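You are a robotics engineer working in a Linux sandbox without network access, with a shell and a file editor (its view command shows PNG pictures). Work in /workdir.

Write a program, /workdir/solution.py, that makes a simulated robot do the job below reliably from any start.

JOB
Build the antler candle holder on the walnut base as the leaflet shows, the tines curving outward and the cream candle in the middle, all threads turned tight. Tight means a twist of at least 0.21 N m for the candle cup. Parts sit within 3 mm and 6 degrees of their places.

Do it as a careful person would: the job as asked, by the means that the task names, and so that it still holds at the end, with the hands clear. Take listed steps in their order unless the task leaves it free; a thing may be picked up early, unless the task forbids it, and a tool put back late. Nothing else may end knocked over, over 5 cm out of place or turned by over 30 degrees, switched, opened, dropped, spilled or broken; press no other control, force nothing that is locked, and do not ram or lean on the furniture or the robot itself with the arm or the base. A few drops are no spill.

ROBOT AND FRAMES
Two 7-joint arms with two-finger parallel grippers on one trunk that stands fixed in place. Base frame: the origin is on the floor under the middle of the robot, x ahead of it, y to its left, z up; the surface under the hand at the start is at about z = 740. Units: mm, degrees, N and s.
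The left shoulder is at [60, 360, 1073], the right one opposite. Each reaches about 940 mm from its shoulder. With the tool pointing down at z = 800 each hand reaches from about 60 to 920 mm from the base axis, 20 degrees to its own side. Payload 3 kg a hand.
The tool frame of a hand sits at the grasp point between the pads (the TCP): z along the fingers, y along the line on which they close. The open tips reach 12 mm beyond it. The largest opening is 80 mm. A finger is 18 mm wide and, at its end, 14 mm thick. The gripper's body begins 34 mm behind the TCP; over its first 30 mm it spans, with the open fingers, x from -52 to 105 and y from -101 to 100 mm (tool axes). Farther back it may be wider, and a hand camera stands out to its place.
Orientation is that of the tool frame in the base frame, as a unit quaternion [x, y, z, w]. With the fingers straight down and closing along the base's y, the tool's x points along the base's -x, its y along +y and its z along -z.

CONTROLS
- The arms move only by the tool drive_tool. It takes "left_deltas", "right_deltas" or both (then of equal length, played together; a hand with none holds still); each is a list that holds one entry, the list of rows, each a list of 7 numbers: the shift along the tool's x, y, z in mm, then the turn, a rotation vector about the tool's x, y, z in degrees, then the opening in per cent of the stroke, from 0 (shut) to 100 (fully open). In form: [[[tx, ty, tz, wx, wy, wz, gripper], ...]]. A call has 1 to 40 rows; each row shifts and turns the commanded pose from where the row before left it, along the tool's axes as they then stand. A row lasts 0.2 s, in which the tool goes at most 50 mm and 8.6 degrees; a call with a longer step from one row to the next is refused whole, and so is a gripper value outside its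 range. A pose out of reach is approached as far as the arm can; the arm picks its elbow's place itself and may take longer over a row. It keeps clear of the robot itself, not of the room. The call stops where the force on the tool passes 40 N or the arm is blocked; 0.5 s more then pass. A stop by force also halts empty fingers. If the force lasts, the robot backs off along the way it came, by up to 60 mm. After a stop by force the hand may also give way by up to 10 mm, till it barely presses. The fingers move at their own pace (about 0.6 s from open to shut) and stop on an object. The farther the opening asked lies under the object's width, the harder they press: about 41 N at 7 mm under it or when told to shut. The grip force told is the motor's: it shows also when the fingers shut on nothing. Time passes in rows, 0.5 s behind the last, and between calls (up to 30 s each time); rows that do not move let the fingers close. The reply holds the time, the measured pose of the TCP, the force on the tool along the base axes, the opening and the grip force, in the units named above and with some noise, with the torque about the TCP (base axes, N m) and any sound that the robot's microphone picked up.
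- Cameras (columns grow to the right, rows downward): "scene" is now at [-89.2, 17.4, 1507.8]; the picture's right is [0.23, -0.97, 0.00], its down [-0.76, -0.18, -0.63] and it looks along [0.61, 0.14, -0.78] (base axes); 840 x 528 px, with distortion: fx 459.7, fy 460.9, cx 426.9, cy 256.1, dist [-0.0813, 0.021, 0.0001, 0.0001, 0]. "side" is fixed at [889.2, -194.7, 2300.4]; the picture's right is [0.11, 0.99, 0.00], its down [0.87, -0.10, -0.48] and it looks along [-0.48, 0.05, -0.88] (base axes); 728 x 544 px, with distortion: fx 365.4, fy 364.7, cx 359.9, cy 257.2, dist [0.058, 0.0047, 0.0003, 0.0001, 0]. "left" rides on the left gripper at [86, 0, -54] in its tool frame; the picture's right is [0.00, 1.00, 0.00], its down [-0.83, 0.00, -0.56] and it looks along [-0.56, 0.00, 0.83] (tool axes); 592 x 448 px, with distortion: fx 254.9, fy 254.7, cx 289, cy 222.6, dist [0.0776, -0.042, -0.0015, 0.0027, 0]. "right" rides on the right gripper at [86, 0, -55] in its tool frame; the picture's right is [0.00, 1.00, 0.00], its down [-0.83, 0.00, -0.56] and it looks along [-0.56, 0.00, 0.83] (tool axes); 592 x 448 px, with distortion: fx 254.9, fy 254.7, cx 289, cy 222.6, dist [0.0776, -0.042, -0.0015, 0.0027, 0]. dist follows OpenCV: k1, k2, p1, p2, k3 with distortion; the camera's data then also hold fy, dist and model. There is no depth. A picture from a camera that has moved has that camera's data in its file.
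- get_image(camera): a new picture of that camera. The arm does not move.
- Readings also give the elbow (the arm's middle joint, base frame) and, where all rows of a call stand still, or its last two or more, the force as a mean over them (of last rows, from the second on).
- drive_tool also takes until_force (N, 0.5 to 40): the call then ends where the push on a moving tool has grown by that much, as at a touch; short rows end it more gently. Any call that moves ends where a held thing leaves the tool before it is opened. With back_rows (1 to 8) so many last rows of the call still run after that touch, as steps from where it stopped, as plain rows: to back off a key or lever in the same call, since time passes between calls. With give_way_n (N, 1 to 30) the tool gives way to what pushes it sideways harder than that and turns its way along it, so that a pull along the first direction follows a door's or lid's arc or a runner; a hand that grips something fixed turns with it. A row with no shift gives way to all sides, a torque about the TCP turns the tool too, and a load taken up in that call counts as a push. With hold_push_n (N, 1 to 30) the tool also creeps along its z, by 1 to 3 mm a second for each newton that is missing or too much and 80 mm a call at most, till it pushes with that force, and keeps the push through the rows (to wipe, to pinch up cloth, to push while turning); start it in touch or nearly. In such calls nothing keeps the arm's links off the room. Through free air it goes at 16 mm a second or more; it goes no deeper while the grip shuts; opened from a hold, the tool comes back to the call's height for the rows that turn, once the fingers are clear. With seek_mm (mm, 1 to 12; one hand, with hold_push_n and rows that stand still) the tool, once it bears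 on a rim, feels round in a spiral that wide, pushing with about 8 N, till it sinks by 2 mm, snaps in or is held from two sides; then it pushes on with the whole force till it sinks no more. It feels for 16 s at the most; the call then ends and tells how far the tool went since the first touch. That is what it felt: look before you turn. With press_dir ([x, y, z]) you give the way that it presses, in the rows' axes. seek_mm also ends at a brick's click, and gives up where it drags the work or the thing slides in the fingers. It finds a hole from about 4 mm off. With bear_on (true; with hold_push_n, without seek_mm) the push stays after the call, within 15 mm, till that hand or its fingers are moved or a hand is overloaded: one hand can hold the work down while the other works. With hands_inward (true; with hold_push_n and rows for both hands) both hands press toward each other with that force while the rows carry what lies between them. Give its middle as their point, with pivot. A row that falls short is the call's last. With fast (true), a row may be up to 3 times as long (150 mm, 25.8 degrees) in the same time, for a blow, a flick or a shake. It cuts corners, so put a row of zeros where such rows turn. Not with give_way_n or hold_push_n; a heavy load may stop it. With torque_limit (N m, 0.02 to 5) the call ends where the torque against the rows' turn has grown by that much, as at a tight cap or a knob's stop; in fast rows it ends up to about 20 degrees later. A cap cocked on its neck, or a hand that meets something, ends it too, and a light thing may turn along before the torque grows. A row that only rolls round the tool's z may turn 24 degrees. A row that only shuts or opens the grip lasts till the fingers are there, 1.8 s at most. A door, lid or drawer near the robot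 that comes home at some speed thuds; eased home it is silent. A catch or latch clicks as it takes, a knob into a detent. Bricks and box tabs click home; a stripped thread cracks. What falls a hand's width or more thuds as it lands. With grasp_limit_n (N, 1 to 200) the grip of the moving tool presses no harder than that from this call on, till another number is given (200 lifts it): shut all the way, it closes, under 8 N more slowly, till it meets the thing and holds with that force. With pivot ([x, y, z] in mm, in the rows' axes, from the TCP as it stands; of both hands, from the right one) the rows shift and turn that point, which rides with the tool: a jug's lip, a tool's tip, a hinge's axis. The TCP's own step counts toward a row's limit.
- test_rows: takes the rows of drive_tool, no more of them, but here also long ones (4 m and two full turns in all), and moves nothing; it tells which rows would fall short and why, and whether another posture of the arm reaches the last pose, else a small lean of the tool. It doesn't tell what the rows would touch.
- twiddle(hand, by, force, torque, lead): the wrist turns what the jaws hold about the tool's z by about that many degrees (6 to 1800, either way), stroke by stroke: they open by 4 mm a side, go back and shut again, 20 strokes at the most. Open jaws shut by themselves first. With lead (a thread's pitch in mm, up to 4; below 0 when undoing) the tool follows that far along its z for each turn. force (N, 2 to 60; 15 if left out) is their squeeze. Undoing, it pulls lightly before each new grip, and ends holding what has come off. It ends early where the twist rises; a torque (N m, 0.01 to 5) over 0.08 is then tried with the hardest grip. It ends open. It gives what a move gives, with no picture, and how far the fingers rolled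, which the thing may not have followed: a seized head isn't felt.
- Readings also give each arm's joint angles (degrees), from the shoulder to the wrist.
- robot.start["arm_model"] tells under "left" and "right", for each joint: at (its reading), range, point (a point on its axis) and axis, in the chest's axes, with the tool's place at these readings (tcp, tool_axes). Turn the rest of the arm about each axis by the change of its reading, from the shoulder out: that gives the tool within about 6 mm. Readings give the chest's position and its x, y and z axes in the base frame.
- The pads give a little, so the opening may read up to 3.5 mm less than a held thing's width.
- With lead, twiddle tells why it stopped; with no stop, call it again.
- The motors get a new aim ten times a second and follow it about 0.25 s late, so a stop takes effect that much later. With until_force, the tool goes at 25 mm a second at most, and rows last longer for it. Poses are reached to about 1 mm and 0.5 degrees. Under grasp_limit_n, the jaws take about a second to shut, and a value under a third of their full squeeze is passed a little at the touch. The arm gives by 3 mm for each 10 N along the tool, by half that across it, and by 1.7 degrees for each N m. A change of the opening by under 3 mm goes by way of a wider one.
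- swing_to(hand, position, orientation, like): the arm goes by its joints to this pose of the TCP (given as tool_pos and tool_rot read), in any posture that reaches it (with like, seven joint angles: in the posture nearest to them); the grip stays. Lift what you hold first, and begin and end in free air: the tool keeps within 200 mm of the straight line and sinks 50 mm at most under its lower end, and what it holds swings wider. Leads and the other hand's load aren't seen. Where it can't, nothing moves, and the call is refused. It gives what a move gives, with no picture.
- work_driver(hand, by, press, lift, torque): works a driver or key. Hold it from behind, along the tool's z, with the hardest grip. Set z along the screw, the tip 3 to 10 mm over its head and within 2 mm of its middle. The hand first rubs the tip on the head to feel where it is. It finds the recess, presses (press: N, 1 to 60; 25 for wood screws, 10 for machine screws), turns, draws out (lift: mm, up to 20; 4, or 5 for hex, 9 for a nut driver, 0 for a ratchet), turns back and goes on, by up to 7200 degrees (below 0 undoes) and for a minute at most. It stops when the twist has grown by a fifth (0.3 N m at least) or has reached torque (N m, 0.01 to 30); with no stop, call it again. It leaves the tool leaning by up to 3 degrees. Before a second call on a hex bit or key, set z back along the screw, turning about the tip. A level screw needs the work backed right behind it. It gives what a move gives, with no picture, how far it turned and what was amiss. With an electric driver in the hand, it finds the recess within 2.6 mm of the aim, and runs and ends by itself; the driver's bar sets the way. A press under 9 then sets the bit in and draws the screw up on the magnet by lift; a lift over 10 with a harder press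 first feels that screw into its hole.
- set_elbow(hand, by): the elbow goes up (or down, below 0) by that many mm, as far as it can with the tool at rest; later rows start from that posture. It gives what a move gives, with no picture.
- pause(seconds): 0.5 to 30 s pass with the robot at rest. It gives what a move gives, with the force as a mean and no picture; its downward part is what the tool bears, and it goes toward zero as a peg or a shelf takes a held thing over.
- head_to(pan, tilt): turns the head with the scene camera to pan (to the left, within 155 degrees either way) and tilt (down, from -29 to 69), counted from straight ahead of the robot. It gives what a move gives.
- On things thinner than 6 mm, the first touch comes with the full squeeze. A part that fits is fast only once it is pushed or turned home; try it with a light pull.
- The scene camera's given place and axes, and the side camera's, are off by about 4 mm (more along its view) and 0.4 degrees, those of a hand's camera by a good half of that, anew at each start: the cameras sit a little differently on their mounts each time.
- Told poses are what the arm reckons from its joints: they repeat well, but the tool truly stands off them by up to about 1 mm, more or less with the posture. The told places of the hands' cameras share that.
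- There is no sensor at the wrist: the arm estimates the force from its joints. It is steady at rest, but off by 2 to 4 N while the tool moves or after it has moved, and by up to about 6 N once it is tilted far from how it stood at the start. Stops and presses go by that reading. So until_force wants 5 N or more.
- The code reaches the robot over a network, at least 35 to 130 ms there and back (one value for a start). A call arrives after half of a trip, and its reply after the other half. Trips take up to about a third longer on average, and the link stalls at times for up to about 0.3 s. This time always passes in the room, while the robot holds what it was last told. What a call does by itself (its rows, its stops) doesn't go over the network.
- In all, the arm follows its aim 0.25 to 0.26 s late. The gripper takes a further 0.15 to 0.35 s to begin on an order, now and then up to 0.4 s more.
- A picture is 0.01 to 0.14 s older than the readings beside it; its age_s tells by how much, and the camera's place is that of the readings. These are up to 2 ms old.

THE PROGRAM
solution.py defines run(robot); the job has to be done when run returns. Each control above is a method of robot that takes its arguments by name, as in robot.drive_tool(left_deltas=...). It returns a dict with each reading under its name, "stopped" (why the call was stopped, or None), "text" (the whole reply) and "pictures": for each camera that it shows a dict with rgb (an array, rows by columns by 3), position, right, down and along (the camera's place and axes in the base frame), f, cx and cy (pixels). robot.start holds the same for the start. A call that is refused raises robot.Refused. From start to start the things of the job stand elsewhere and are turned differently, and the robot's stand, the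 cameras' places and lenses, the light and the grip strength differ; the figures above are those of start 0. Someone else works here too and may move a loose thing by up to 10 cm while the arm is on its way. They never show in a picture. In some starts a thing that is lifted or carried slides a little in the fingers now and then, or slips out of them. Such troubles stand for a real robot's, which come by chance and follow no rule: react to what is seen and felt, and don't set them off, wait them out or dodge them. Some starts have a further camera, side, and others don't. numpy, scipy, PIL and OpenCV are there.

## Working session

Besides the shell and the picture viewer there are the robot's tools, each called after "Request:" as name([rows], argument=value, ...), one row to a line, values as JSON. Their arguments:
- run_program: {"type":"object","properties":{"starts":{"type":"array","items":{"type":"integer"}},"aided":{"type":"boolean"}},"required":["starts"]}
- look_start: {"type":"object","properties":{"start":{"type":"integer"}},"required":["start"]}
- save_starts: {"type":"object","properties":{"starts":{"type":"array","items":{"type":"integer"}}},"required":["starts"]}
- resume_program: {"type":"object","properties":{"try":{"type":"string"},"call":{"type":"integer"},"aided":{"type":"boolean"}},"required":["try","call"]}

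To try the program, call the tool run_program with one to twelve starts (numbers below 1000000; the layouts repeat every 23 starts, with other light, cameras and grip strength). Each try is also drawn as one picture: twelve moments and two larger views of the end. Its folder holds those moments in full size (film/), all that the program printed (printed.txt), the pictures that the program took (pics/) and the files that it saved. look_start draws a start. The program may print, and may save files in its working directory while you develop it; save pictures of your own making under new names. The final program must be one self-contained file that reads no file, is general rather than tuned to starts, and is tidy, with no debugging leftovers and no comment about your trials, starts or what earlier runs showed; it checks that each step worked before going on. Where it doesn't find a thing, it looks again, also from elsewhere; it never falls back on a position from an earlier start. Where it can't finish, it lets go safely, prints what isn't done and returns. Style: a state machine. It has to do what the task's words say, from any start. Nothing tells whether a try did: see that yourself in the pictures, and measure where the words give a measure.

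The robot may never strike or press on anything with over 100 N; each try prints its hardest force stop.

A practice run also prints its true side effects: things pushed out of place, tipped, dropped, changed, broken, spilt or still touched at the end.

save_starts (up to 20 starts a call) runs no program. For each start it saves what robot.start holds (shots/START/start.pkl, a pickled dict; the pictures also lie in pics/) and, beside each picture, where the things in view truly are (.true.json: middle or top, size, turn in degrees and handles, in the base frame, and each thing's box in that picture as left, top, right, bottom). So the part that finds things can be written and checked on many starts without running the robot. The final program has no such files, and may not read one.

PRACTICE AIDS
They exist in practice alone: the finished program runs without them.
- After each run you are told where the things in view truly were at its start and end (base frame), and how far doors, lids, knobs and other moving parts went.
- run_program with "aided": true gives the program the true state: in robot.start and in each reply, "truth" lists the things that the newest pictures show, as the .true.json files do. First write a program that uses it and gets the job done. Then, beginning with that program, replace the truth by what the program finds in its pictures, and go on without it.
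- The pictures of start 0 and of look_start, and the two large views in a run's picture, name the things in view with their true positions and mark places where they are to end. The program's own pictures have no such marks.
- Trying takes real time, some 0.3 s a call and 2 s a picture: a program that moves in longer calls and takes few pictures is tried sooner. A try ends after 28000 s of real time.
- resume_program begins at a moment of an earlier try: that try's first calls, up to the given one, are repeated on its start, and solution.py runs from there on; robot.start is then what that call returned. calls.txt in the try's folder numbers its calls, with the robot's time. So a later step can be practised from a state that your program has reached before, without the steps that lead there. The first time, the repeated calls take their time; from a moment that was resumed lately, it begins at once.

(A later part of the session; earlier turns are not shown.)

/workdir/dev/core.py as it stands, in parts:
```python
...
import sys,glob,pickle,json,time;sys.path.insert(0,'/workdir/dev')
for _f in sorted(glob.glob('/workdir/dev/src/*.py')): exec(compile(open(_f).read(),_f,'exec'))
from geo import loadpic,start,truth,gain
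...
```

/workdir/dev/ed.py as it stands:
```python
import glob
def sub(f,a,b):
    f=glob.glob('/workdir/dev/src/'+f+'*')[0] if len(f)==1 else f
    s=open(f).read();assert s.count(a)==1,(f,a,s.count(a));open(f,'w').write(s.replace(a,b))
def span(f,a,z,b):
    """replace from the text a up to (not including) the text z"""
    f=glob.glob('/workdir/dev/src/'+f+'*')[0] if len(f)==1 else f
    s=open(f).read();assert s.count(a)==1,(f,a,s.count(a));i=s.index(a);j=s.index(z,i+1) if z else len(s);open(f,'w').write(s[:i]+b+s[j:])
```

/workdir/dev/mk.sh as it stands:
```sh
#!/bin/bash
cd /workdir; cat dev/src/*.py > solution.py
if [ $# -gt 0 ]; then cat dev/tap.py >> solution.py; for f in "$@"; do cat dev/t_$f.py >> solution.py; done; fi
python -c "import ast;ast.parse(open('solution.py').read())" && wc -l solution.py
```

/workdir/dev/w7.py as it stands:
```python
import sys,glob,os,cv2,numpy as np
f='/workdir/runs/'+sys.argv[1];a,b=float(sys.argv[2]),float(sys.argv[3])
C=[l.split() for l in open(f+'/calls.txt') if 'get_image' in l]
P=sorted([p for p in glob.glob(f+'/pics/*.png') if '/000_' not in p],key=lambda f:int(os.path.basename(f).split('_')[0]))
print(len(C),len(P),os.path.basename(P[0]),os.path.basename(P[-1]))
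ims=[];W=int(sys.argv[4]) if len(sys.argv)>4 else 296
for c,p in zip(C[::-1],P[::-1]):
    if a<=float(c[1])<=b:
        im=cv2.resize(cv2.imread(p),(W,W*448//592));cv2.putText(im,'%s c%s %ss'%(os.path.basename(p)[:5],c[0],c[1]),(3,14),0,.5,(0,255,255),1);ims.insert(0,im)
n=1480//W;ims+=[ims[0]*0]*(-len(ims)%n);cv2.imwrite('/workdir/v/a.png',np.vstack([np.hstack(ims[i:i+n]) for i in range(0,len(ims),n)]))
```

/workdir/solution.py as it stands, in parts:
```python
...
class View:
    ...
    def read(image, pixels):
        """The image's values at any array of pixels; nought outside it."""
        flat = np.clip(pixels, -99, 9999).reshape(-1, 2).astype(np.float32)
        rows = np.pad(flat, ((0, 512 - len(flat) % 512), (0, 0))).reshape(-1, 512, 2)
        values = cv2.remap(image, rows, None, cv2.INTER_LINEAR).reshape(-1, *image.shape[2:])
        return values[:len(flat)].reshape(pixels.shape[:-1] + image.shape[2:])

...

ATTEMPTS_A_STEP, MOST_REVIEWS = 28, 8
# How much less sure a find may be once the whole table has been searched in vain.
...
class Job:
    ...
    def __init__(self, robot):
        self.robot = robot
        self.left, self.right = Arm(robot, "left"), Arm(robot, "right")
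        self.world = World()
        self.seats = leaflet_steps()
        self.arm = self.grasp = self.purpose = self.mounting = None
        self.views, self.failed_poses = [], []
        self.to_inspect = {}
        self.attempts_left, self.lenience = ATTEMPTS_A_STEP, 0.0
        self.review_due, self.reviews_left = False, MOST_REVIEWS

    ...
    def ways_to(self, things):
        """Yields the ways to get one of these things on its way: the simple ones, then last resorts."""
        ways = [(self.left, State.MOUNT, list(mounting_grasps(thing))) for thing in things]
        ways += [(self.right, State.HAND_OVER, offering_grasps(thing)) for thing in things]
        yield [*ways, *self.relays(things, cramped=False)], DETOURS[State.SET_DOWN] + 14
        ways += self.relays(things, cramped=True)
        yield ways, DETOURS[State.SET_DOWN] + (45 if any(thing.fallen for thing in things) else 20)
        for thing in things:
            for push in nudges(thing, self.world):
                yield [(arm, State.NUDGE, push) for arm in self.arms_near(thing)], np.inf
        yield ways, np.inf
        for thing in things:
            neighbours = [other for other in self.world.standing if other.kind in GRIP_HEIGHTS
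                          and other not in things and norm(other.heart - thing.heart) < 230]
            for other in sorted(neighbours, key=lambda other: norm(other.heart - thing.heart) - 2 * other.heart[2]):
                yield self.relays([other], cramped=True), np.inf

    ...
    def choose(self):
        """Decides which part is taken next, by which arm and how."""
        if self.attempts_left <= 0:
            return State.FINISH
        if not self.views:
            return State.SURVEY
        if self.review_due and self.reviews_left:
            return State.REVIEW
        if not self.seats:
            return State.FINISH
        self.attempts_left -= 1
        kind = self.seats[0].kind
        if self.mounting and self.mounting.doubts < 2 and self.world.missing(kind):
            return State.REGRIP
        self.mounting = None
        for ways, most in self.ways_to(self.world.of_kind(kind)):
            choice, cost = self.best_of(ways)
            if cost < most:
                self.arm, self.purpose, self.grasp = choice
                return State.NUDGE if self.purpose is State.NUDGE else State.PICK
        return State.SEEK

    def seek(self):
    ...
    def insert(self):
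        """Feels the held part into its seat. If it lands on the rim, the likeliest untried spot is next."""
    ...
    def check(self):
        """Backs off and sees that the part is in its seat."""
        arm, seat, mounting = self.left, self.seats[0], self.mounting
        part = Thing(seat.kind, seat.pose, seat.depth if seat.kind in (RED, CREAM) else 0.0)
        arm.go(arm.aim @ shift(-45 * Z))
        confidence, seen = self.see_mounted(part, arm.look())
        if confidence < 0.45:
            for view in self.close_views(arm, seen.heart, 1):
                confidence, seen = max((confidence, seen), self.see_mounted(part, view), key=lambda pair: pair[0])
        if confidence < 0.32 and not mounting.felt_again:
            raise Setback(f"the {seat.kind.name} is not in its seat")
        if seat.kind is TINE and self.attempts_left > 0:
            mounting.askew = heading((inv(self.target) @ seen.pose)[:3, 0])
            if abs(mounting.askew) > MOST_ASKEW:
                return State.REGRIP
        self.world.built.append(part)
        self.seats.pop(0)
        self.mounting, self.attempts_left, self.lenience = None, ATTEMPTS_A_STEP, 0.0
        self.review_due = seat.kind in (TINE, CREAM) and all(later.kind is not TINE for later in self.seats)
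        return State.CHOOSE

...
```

View /workdir/v/a182.png

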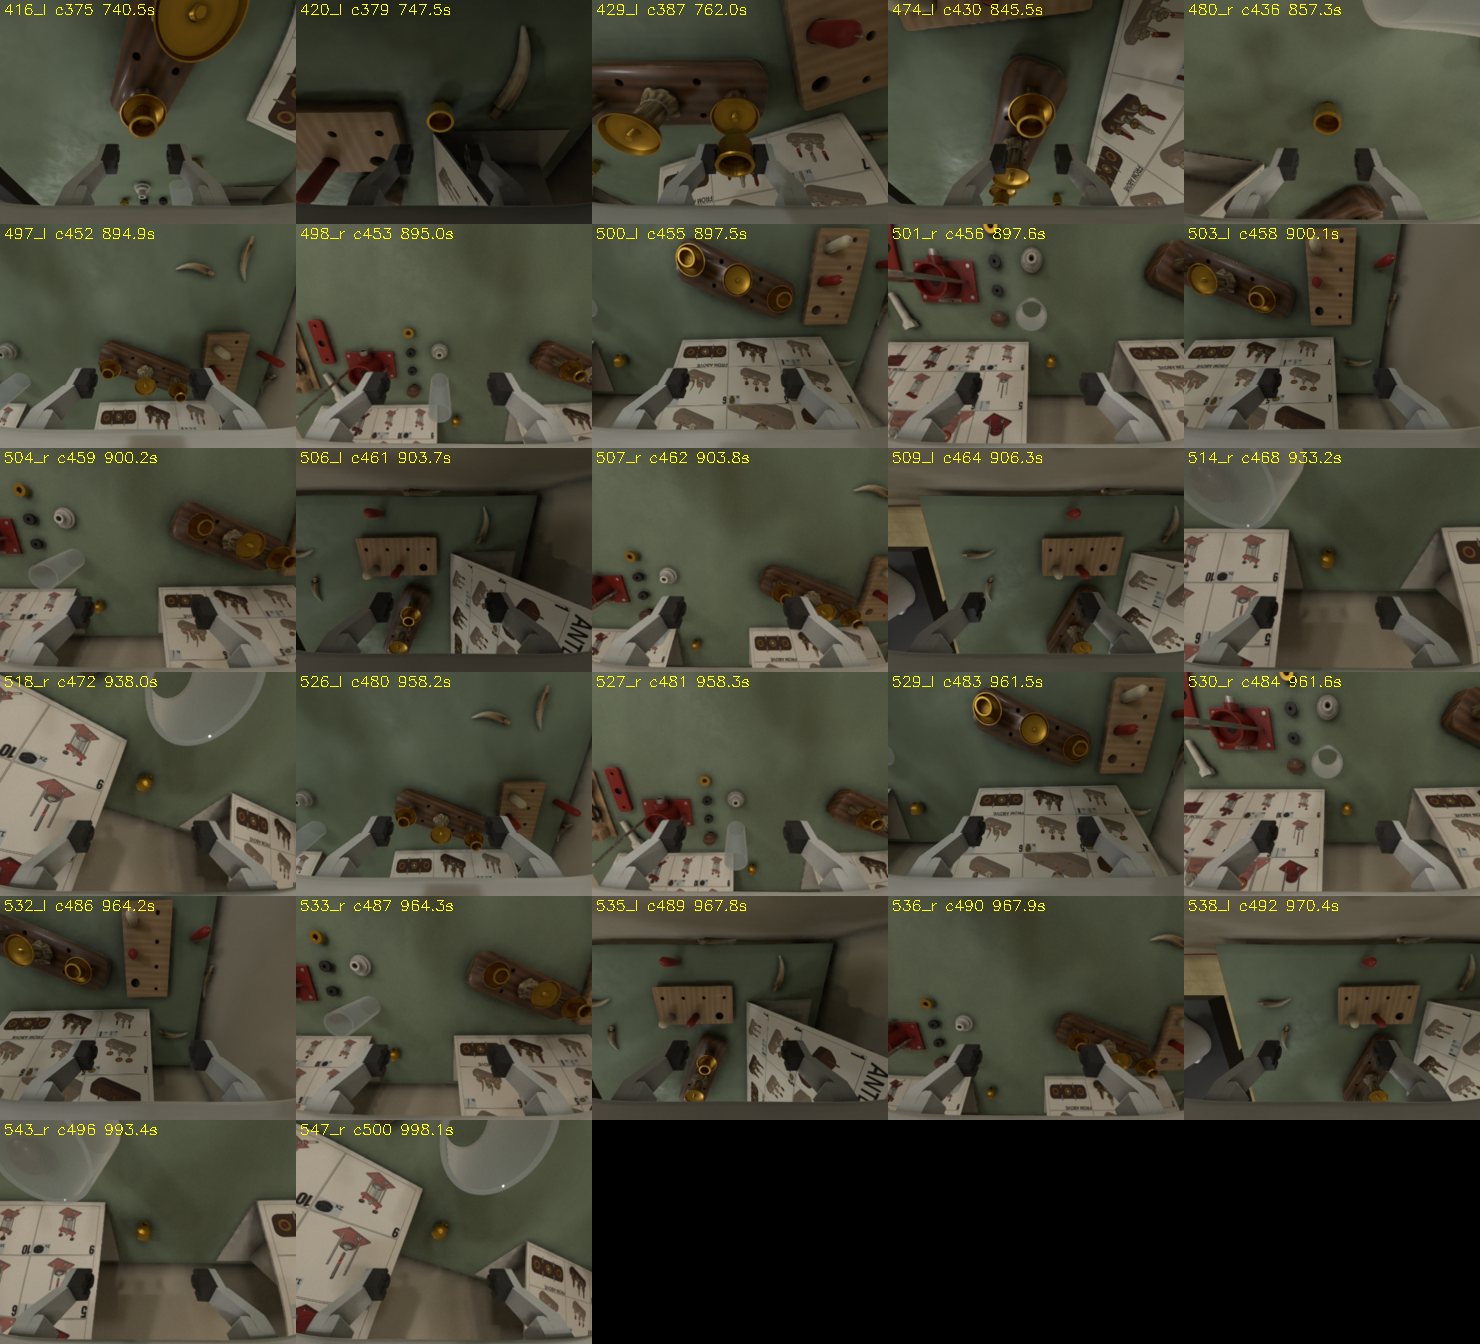

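```bash
cd /workdir; python dev/w7.py 032_start183 1150 2600 246 2>&1 | tail -3; cp v/a.png v/a183.png; sed -n 1305,1560p solution.py
```

```text
156 156 001_left.png 1133_right.png
# ----------------------------------------------------------------------------- planning

LOOK_BACK = 55.0
TIP_CLEARANCE, TIGHT_PLAY = 1.5, 7.0
LEANS = (0, 15, -15, 30, -28, 45, -42, 58)
GRIP_HEIGHTS = {CROWN: [17, 23], SLEEVE: [25], PAN: [10], CUP: [26], RED: [60], CREAM: [60],
                TINE: [11, 24, 38, 52, -9]}
MOST_SKEW = {CROWN: 15, SLEEVE: 26, PAN: 3, CUP: 16, RED: 7, CREAM: 7, TINE: 72}
TAKE_HEIGHT = 50.0
# The tilts at which a part comes to rest, from how far off it settles there, and what that costs.
RESTING_TILTS = {TINE: [(90, 90, 0), (-90, 90, 0)],
                 PAN: [(0, 88, 0), (180, 60, 100)],
                 CROWN: [(0, 45, 0), (180, 45, 0)],
                 **dict.fromkeys((SLEEVE, CUP, RED, CREAM), [(0, 10, 0), (90, 30, 14), (-90, 30, 14), (180, 20, 40)])}


@dataclass(eq=False)
class Seat:
    """Where a part ends, in the walnut base's frame, and how far it slides in to get there."""

    kind: Kind
    pose: np.ndarray
    depth: float


@dataclass
class Mounting:
    """A part that is being put in its seat.

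    place is its pose in the walnut base's frame, hold the tool's pose in the part's, and width what
    the jaws read on it. doubts counts the returns to the seat since it was last felt there.
    """

    place: np.ndarray
    hold: np.ndarray
    width: float
    askew: float = 0.0
    turned: float = 0.0
    doubts: int = 0
    felt_again: bool = False

    @property
    def opening(self):
        return min(OPEN, self.width + 14)


def leaflet_steps():
    """The leaflet's steps in order. Within a step the middle comes last, as it stands highest."""
    def on_studs(kinds, height, depth):
        return [Seat(kind, shift(stud + (height - STUDS[0, 2]) * Z), depth) for kind, stud in zip(kinds, STUDS)]

    return ([Seat(CROWN, shift(40 * Z), 73)] + on_studs([SLEEVE] * 3, 40, 47)
            + on_studs([PAN] * 3, 74, 13) + on_studs([CUP] * 3, 76.5, 10.5)
            + [Seat(TINE, shift(hole) @ turn(90 * np.sign(hole[1]) * Z), PEG_LENGTH) for hole in HOLES]
            + on_studs([RED, RED, CREAM], 90.5, 18))


@dataclass(eq=False)
class Grasp:
    """A way to take a thing.

    hold is the tool's pose in the thing's frame, width what the jaws will read, play how much
    wider than needed they come, and short how far the TCP stays off the thing's axis.
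    """

    thing: Thing
    hold: np.ndarray
    width: float
    play: float = 16.0
    short: tuple = (0.0, 0.0, 0.0)

    @property
    def back(self):
        """The way from the grasp to the pose that the hand looks and comes from."""
        _, across, ahead = (self.thing.pose @ self.hold)[:3, :3].T
        return LOOK_BACK * unit(Z - across[2] * across - 0.5 * ahead)

    def opening(self):
        """How wide the jaws are as they come down round the thing."""
        own = apply(inv(self.hold), self.thing.kind.cloud) + self.short
        back = self.back @ (self.thing.pose @ self.hold)[:3, :3]
        own = np.vstack([own - share * back for share in (0, 0.1, 0.2)])
        between = own[(abs(own[:, 0]) < 11) & (own[:, 2] < 12)]
        return max(self.width, 2 * abs(between[:, 1]).max(initial=0)) + self.play

    @property
    def pose(self):
        """The tool's pose, raised as far as the fingertips need to clear the table."""
        pose = self.thing.pose @ self.hold @ shift(np.negative(self.short))
        tips = apply(pose, hand_corners(round(self.opening))[:16 * len(FINGER_BOXES)])
        return shift(max(0, TABLE + TIP_CLEARANCE - tips[:, 2].min()) * Z) @ pose

    @property
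    def stations(self):
        pose, back = self.pose, self.back
        return [(shift(share * back) @ pose, self.opening) for share in (0, 1, 0.3, 0.6)] + [(pose, self.width)]

    def squared(self, tool):
        """The thing as it will lie once the jaws of a tool at this pose have lined it up."""
        middle, across = origin(self.thing.pose @ self.hold), tool[:3, 1]
        axis = self.thing.axis
        if self.thing.kind is TINE:
            axis = (self.thing.pose @ tine_section(origin(self.hold)[2])[0])[:3, 2]
        return self.thing.moved(shift((origin(tool) - middle) @ across * across)
                                @ about(middle, tip_over(axis, axis - axis @ across * across)))

    @property
    def flaw(self):
        """The cost of a thing that lies off the pads' middle; infinite if it can't be gripped."""
        pose = self.pose
        x, y, z = origin(inv(pose) @ self.thing.pose @ self.hold)
        if (abs(x) > 7 or abs(y) > 3 or z > 9 or self.opening > OPEN
                or gap_to(BODY_BOXES, pose, self.thing.cloud, 2.0) < 2):
            return np.inf
        cost = 0.6 * max(0, abs(x) - 3) + 0.8 * max(0, z - 5)
        if self.thing.kind is TINE:
            ends = apply(inv(pose) @ self.thing.pose, TINE.corners)[:, 0]
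            return cost if min(ends.max(), -ends.min()) > 20 * abs(self.hold[2, 1]) - 2 else np.inf
        return cost + min(resting_leans(self.thing.kind, self.hold[2, :3]), default=[np.inf])[0]


@dataclass(eq=False)
class Nudge:
    """A way to push a thing along a vector with a fingertip; it is planned like a grasp."""

    thing: Thing
    start: np.ndarray
    opening: float
    way: np.ndarray

    @property
    def pose(self):
        """The tool's pose before the push; start has it counted from the thing's heart."""
        return shift(self.thing.heart * (1, 1, 0)) @ self.start

    @property
    def back(self):
        return LOOK_BACK * unit(Z - 0.5 * self.start[:3, 2])

    @property
    def stations(self):
        offsets = [0 * Z, self.back, self.back / 2, self.way + self.back,
                   *np.linspace(self.way, 0 * Z, int(norm(self.way) / 15) + 1, endpoint=False)]
        return ((shift(offset) @ self.pose, self.opening) for offset in offsets)

    @property
    def flaw(self):
        """Infinite if the hand would come down on the thing."""
        boxes = hand_boxes(self.opening) if self.opening else BODY_BOXES
        return 0.0 if gap_to(boxes, self.pose, self.thing.cloud, 1.0) > 0 else np.inf


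def sections(thing, heights=None):
    """Yields (cost, pose, width) for the cross-sections at which a thing may be gripped."""
    if thing.kind in (PAN, CROWN) and thing.fallen:
        heights = [thing.kind.height / 2]
    for rank, height in enumerate(heights or GRIP_HEIGHTS[thing.kind]):
        section, radius = tine_section(height) if thing.kind is TINE else (shift(height * Z), thing.kind.width / 2)
        yield 0.4 * rank ** 2, thing.pose @ section, 2 * radius


def plain_grasps(thing, heights=None, leans=LEANS):
    """Yields (cost, grasp) for the ways to close level jaws squarely across a thing's axis."""
    for cost, section, width in sections(thing, heights):
        axis = section[:3, 2]
        for yaw in range(0, 360, 15) if abs(axis[2]) > 0.99 else heading(axis) + np.array([0, 180]):
            for lean, play in itertools.product(leans, (16, 8)):
                pose = shift(origin(section)) @ turn(yaw * Z) @ DOWN @ turn(lean * Y)
                yield cost + 0.1 * abs(lean) + (16 - play) / 4, Grasp(thing, inv(thing.pose) @ pose, width, play)


@functools.cache
def slanted_tools():
    """Orientations of the tool of any yaw that lean and tilt sideways as well, evenly spread."""
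    shares = (np.arange(40000)[:, None] * (0.819173, 0.671044, 0.549700)) % 1
    tools = np.tile(np.eye(4), (len(shares), 1, 1))
    tools[:, :3, :3] = Rotation.from_euler("ZXY", shares * (360, 76, 104) - (0, 38, 41), degrees=True).as_matrix()
    return DOWN @ tools


def cramped_grasps(thing, world):
    """Yields (cost, grasp) for grasps with the jaws askew or just the fingertips, for tight spots."""
    tools, clear = slanted_tools(), world.sieve(thing)
    shorts = np.resize([(0, 0, 0), (0, 0, 6), (4, 0, 3), (-4, 0, 3), (0, 0, 3)], (len(tools), 3))
    for cost, section, width in sections(thing):
        skews = np.degrees(np.arcsin(abs(tools[:, :3, 1] @ section[:3, 2]).clip(0, 1))) / MOST_SKEW[thing.kind]
        costs = cost + 3 + 10 * (1 + tools[:, 2, 2]) + 14 * skews ** 2
        poses = shift(origin(section) + 2 * Z) @ tools
        poses[:, :3, 3] -= np.einsum("nij,nj->ni", tools[:, :3, :3], shorts)
        place = inv(thing.pose) @ shift(origin(section))
        for i in itertools.islice((i for i in clear(poses) if skews[i] < 1), 1000):
            yield costs[i], Grasp(thing, place @ tools[i], width, TIGHT_PLAY, shorts[i])


def tightness(thing, low_room, high_room):
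    """A rough measure of how much room and reach a hand lacks for the best plain grasp of a thing."""
    lacks = []
    for _, section, width in itertools.islice(sections(thing), 4):
        axis, middle = section[:3, 2], origin(section)
        across = ring(1, 0) if abs(axis[2]) > 0.9 else unit(np.cross(axis, Z))[None]
        sides = np.stack([across, -across])
        fingers = (14 - low_room(middle + (width / 2 + 12) * sides)).clip(0).max(0)
        body = (40 - high_room(middle + np.vstack([40 * sides, 85 * sides]))).clip(0).max(0)
        beyond = norm((middle - SHOULDERS)[:, :2], axis=1).min() - 720
        lacks.append((2 * fingers + body).min() + 0.4 * max(0, beyond))
    return min(lacks)


def pushed(thing, handle, direction, room):
    """Yields (way, thing) as a point of a thing is pushed on, till it jams or has turned far."""
    points, turned = thing.cloud[::9], 0.0
    least = np.minimum(room(points), 0)

    def motion(step):
        return shift((*step[:2], 0)) @ about(handle, turn(step[2] * Z))

    def misses(step):
        moved = apply(motion(step), points)
        return np.r_[0.02 * (moved - points).ravel(), step[:2] - 10 * direction[:2],
                     np.minimum(room(moved) - least, 0)]

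    for length in range(10, 130, 10):
        step = least_squares(misses, np.zeros(3), ftol=1e-3).x
        turned += step[2]
        if step[:2] @ direction[:2] < 7 or abs(turned) > 45 or room(handle) < 8:
            return
        thing, points, handle = thing.moved(motion(step)), apply(motion(step), points), apply(motion(step), handle)
        yield length * direction, thing


def handles(thing):
    """Yields (point, direction, floor) for the places at which fingertips can push a thing.

    A pan is taken along from its middle, with the fingertips inside its rim.
    """
    cloud = thing.cloud * (1, 1, 0)
    for direction in ring(1, 0):
        if thing.kind is PAN and thing.axis[2] > 0:
            yield origin(thing.pose) * (1, 1, 0), direction, FLOORS[PAN]
            continue
        sideways = np.cross(Z, direction)
        beside = (cloud - cloud.mean(0)) @ sideways
        for offset in np.arange(beside.min() + 5, beside.max(), 12) if thing.kind is TINE else [0]:
            lane = cloud[abs(beside - offset) < 13]
            point = lane[np.argmin(lane @ direction)]
            if angle(cloud[norm(cloud - point, axis=1) < 14].mean(0) - point, direction) < 50:
                yield point + (offset - (point - cloud.mean(0)) @ sideways) * sideways, direction, 0.0


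@functools.cache
def tiptoes(opening):
    """The slanted tools with their lowest fingertip just over the origin, and points of their fingertips."""
    tools = slanted_tools()
    if opening:
        tools = tools[abs(tools[:, 2, 1]) > 0.25]
```

View /workdir/v/a183.png

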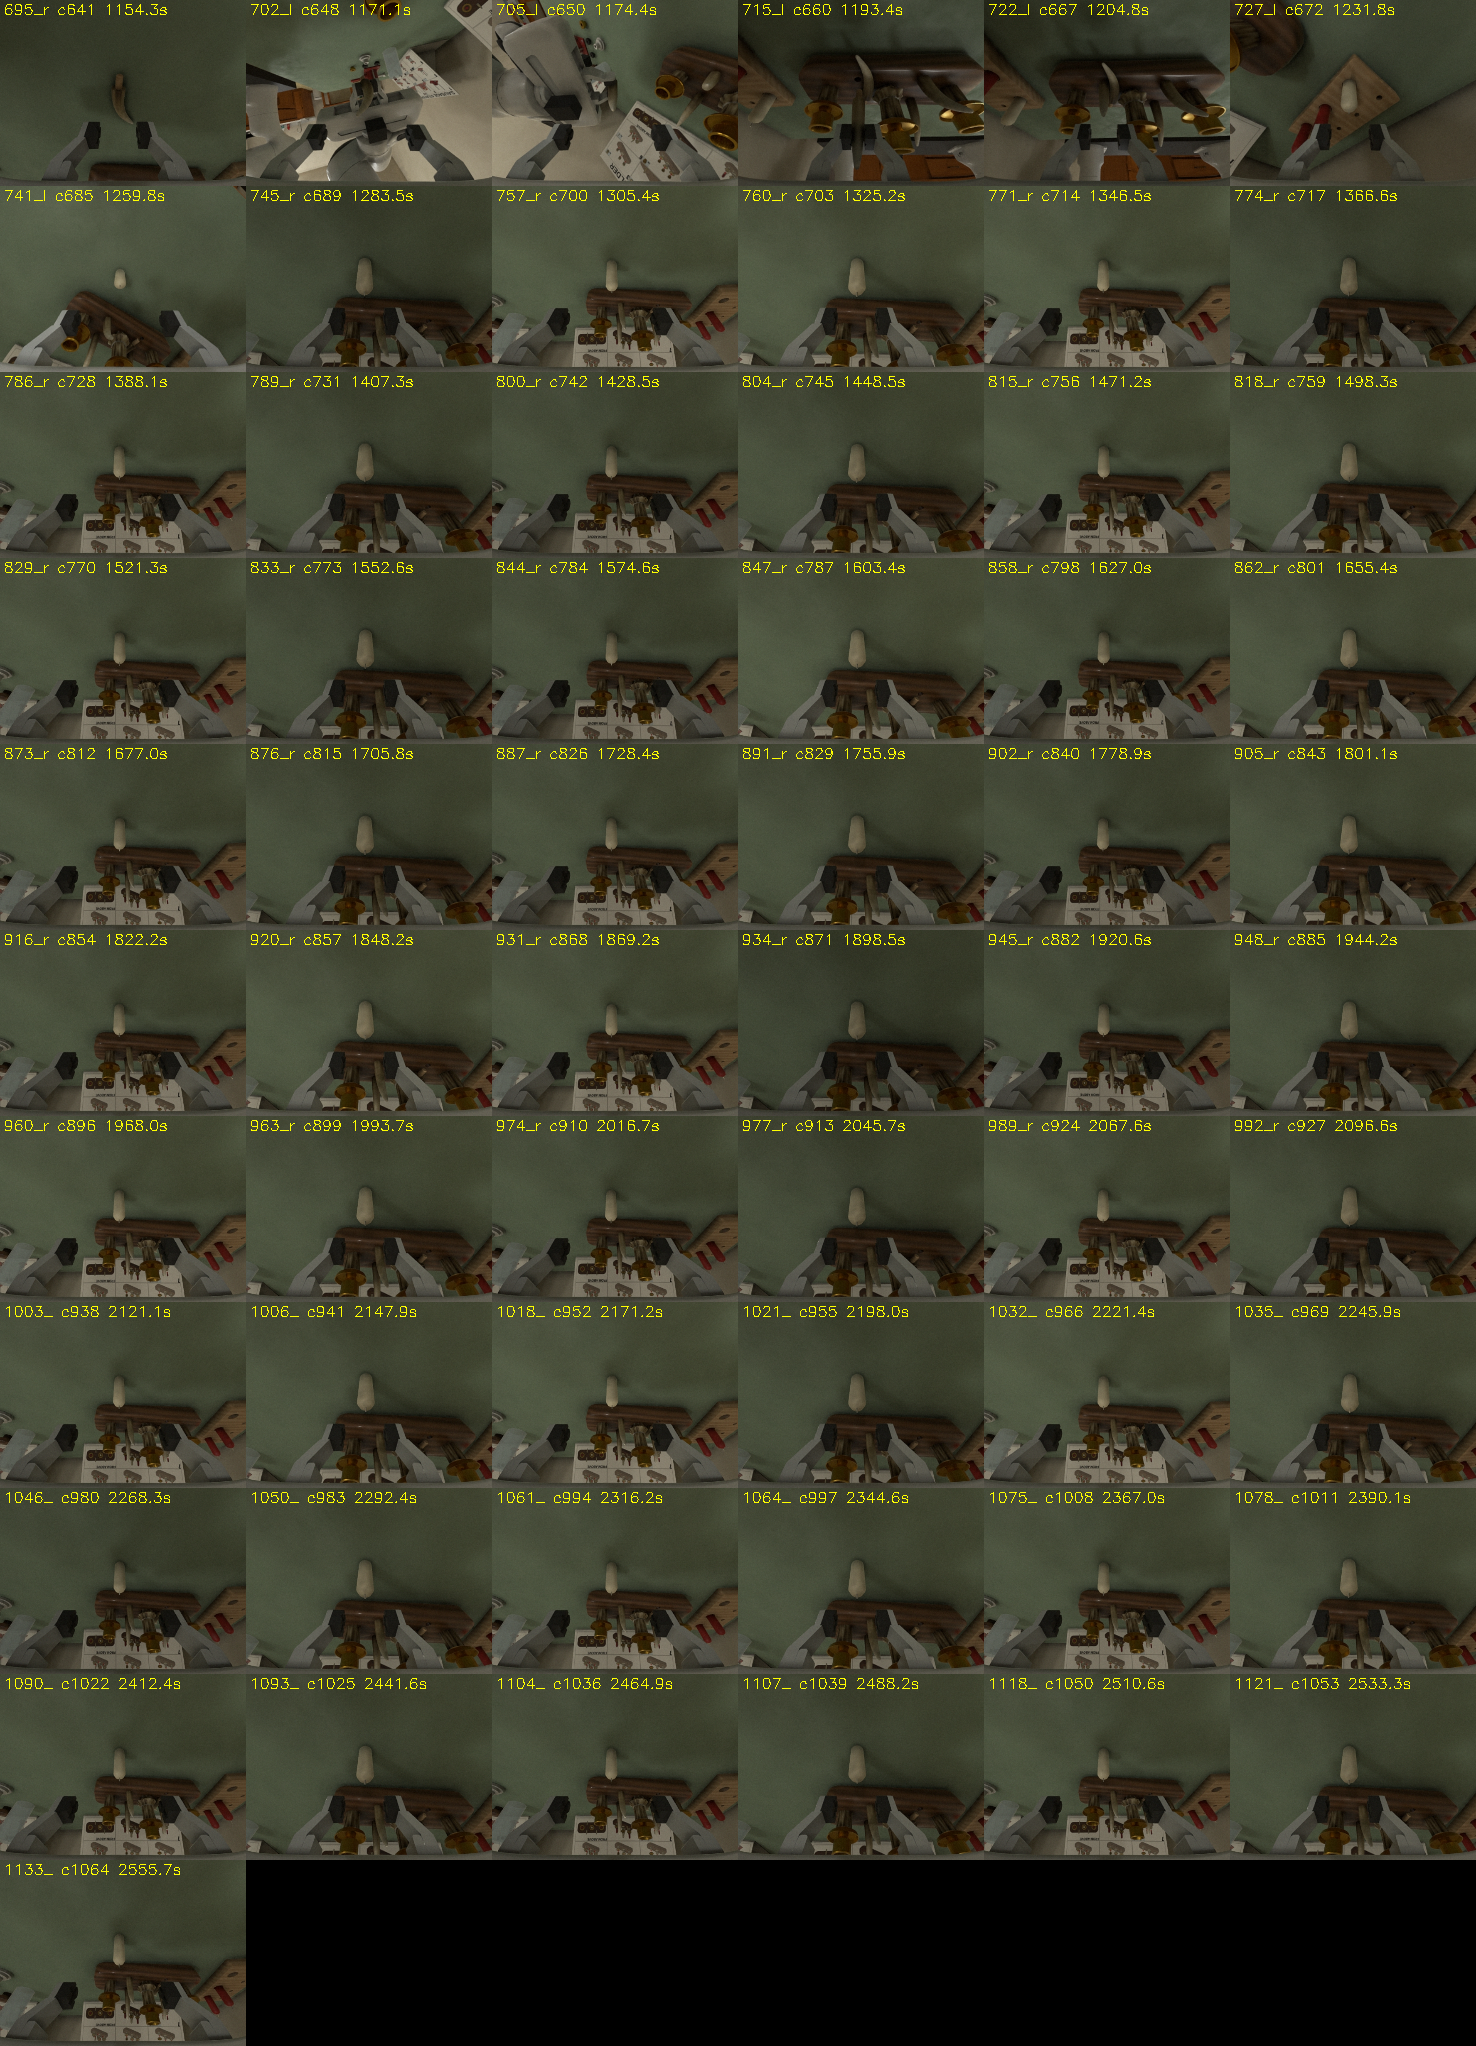

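```bash
cd /workdir; python - <<'E'
import sys; sys.path.insert(0,'dev')
from ed import *
import glob
def anysub(a,b):
    fs=[f for f in glob.glob('/workdir/dev/src/*.py') if a in open(f).read()]
    assert len(fs)==1,(a,fs); sub(fs[0],a,b)
anysub('ATTEMPTS_A_STEP, MOST_REVIEWS = 28, 8','ATTEMPTS_A_STEP, CLEARINGS_A_STEP, MOST_REVIEWS = 28, 4, 8')
anysub('''        self.attempts_left, self.lenience = ATTEMPTS_A_STEP, 0.0
''','''        self.attempts_left, self.clearings_left, self.lenience = ATTEMPTS_A_STEP, CLEARINGS_A_STEP, 0.0
''')
anysub('''        yield ways, np.inf
        for thing in things:
''','''        yield ways, np.inf
        if self.clearings_left <= 0:
            return
        for thing in things:
''')
anysub('''                self.arm, self.purpose, self.grasp = choice
''','''                self.arm, self.purpose, self.grasp = choice
                if self.grasp.thing.kind is not kind:
                    self.clearings_left -= 1
''')
anysub('''        self.mounting, self.attempts_left, self.lenience = None, ATTEMPTS_A_STEP, 0.0
''','''        self.mounting = None
        self.attempts_left, self.clearings_left, self.lenience = ATTEMPTS_A_STEP, CLEARINGS_A_STEP, 0.0
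''')
E
dev/mk.sh; awk 'length>120' solution.py; diff /tmp/solution_031.py solution.py; python -c "import solution"; cp solution.py /tmp/solution_033.py
```

```text
2350 solution.py
1674c1674
< ATTEMPTS_A_STEP, MOST_REVIEWS = 28, 8
---
> ATTEMPTS_A_STEP, CLEARINGS_A_STEP, MOST_REVIEWS = 28, 4, 8
1729c1729
<         self.attempts_left, self.lenience = ATTEMPTS_A_STEP, 0.0
---
>         self.attempts_left, self.clearings_left, self.lenience = ATTEMPTS_A_STEP, CLEARINGS_A_STEP, 0.0
1975a1976,1977
>         if self.clearings_left <= 0:
>             return
2065a2068,2069
>                 if self.grasp.thing.kind is not kind:
>                     self.clearings_left -= 1
2265c2269,2270
<         self.mounting, self.attempts_left, self.lenience = None, ATTEMPTS_A_STEP, 0.0
---
>         self.mounting = None
>         self.attempts_left, self.clearings_left, self.lenience = ATTEMPTS_A_STEP, CLEARINGS_A_STEP, 0.0
```

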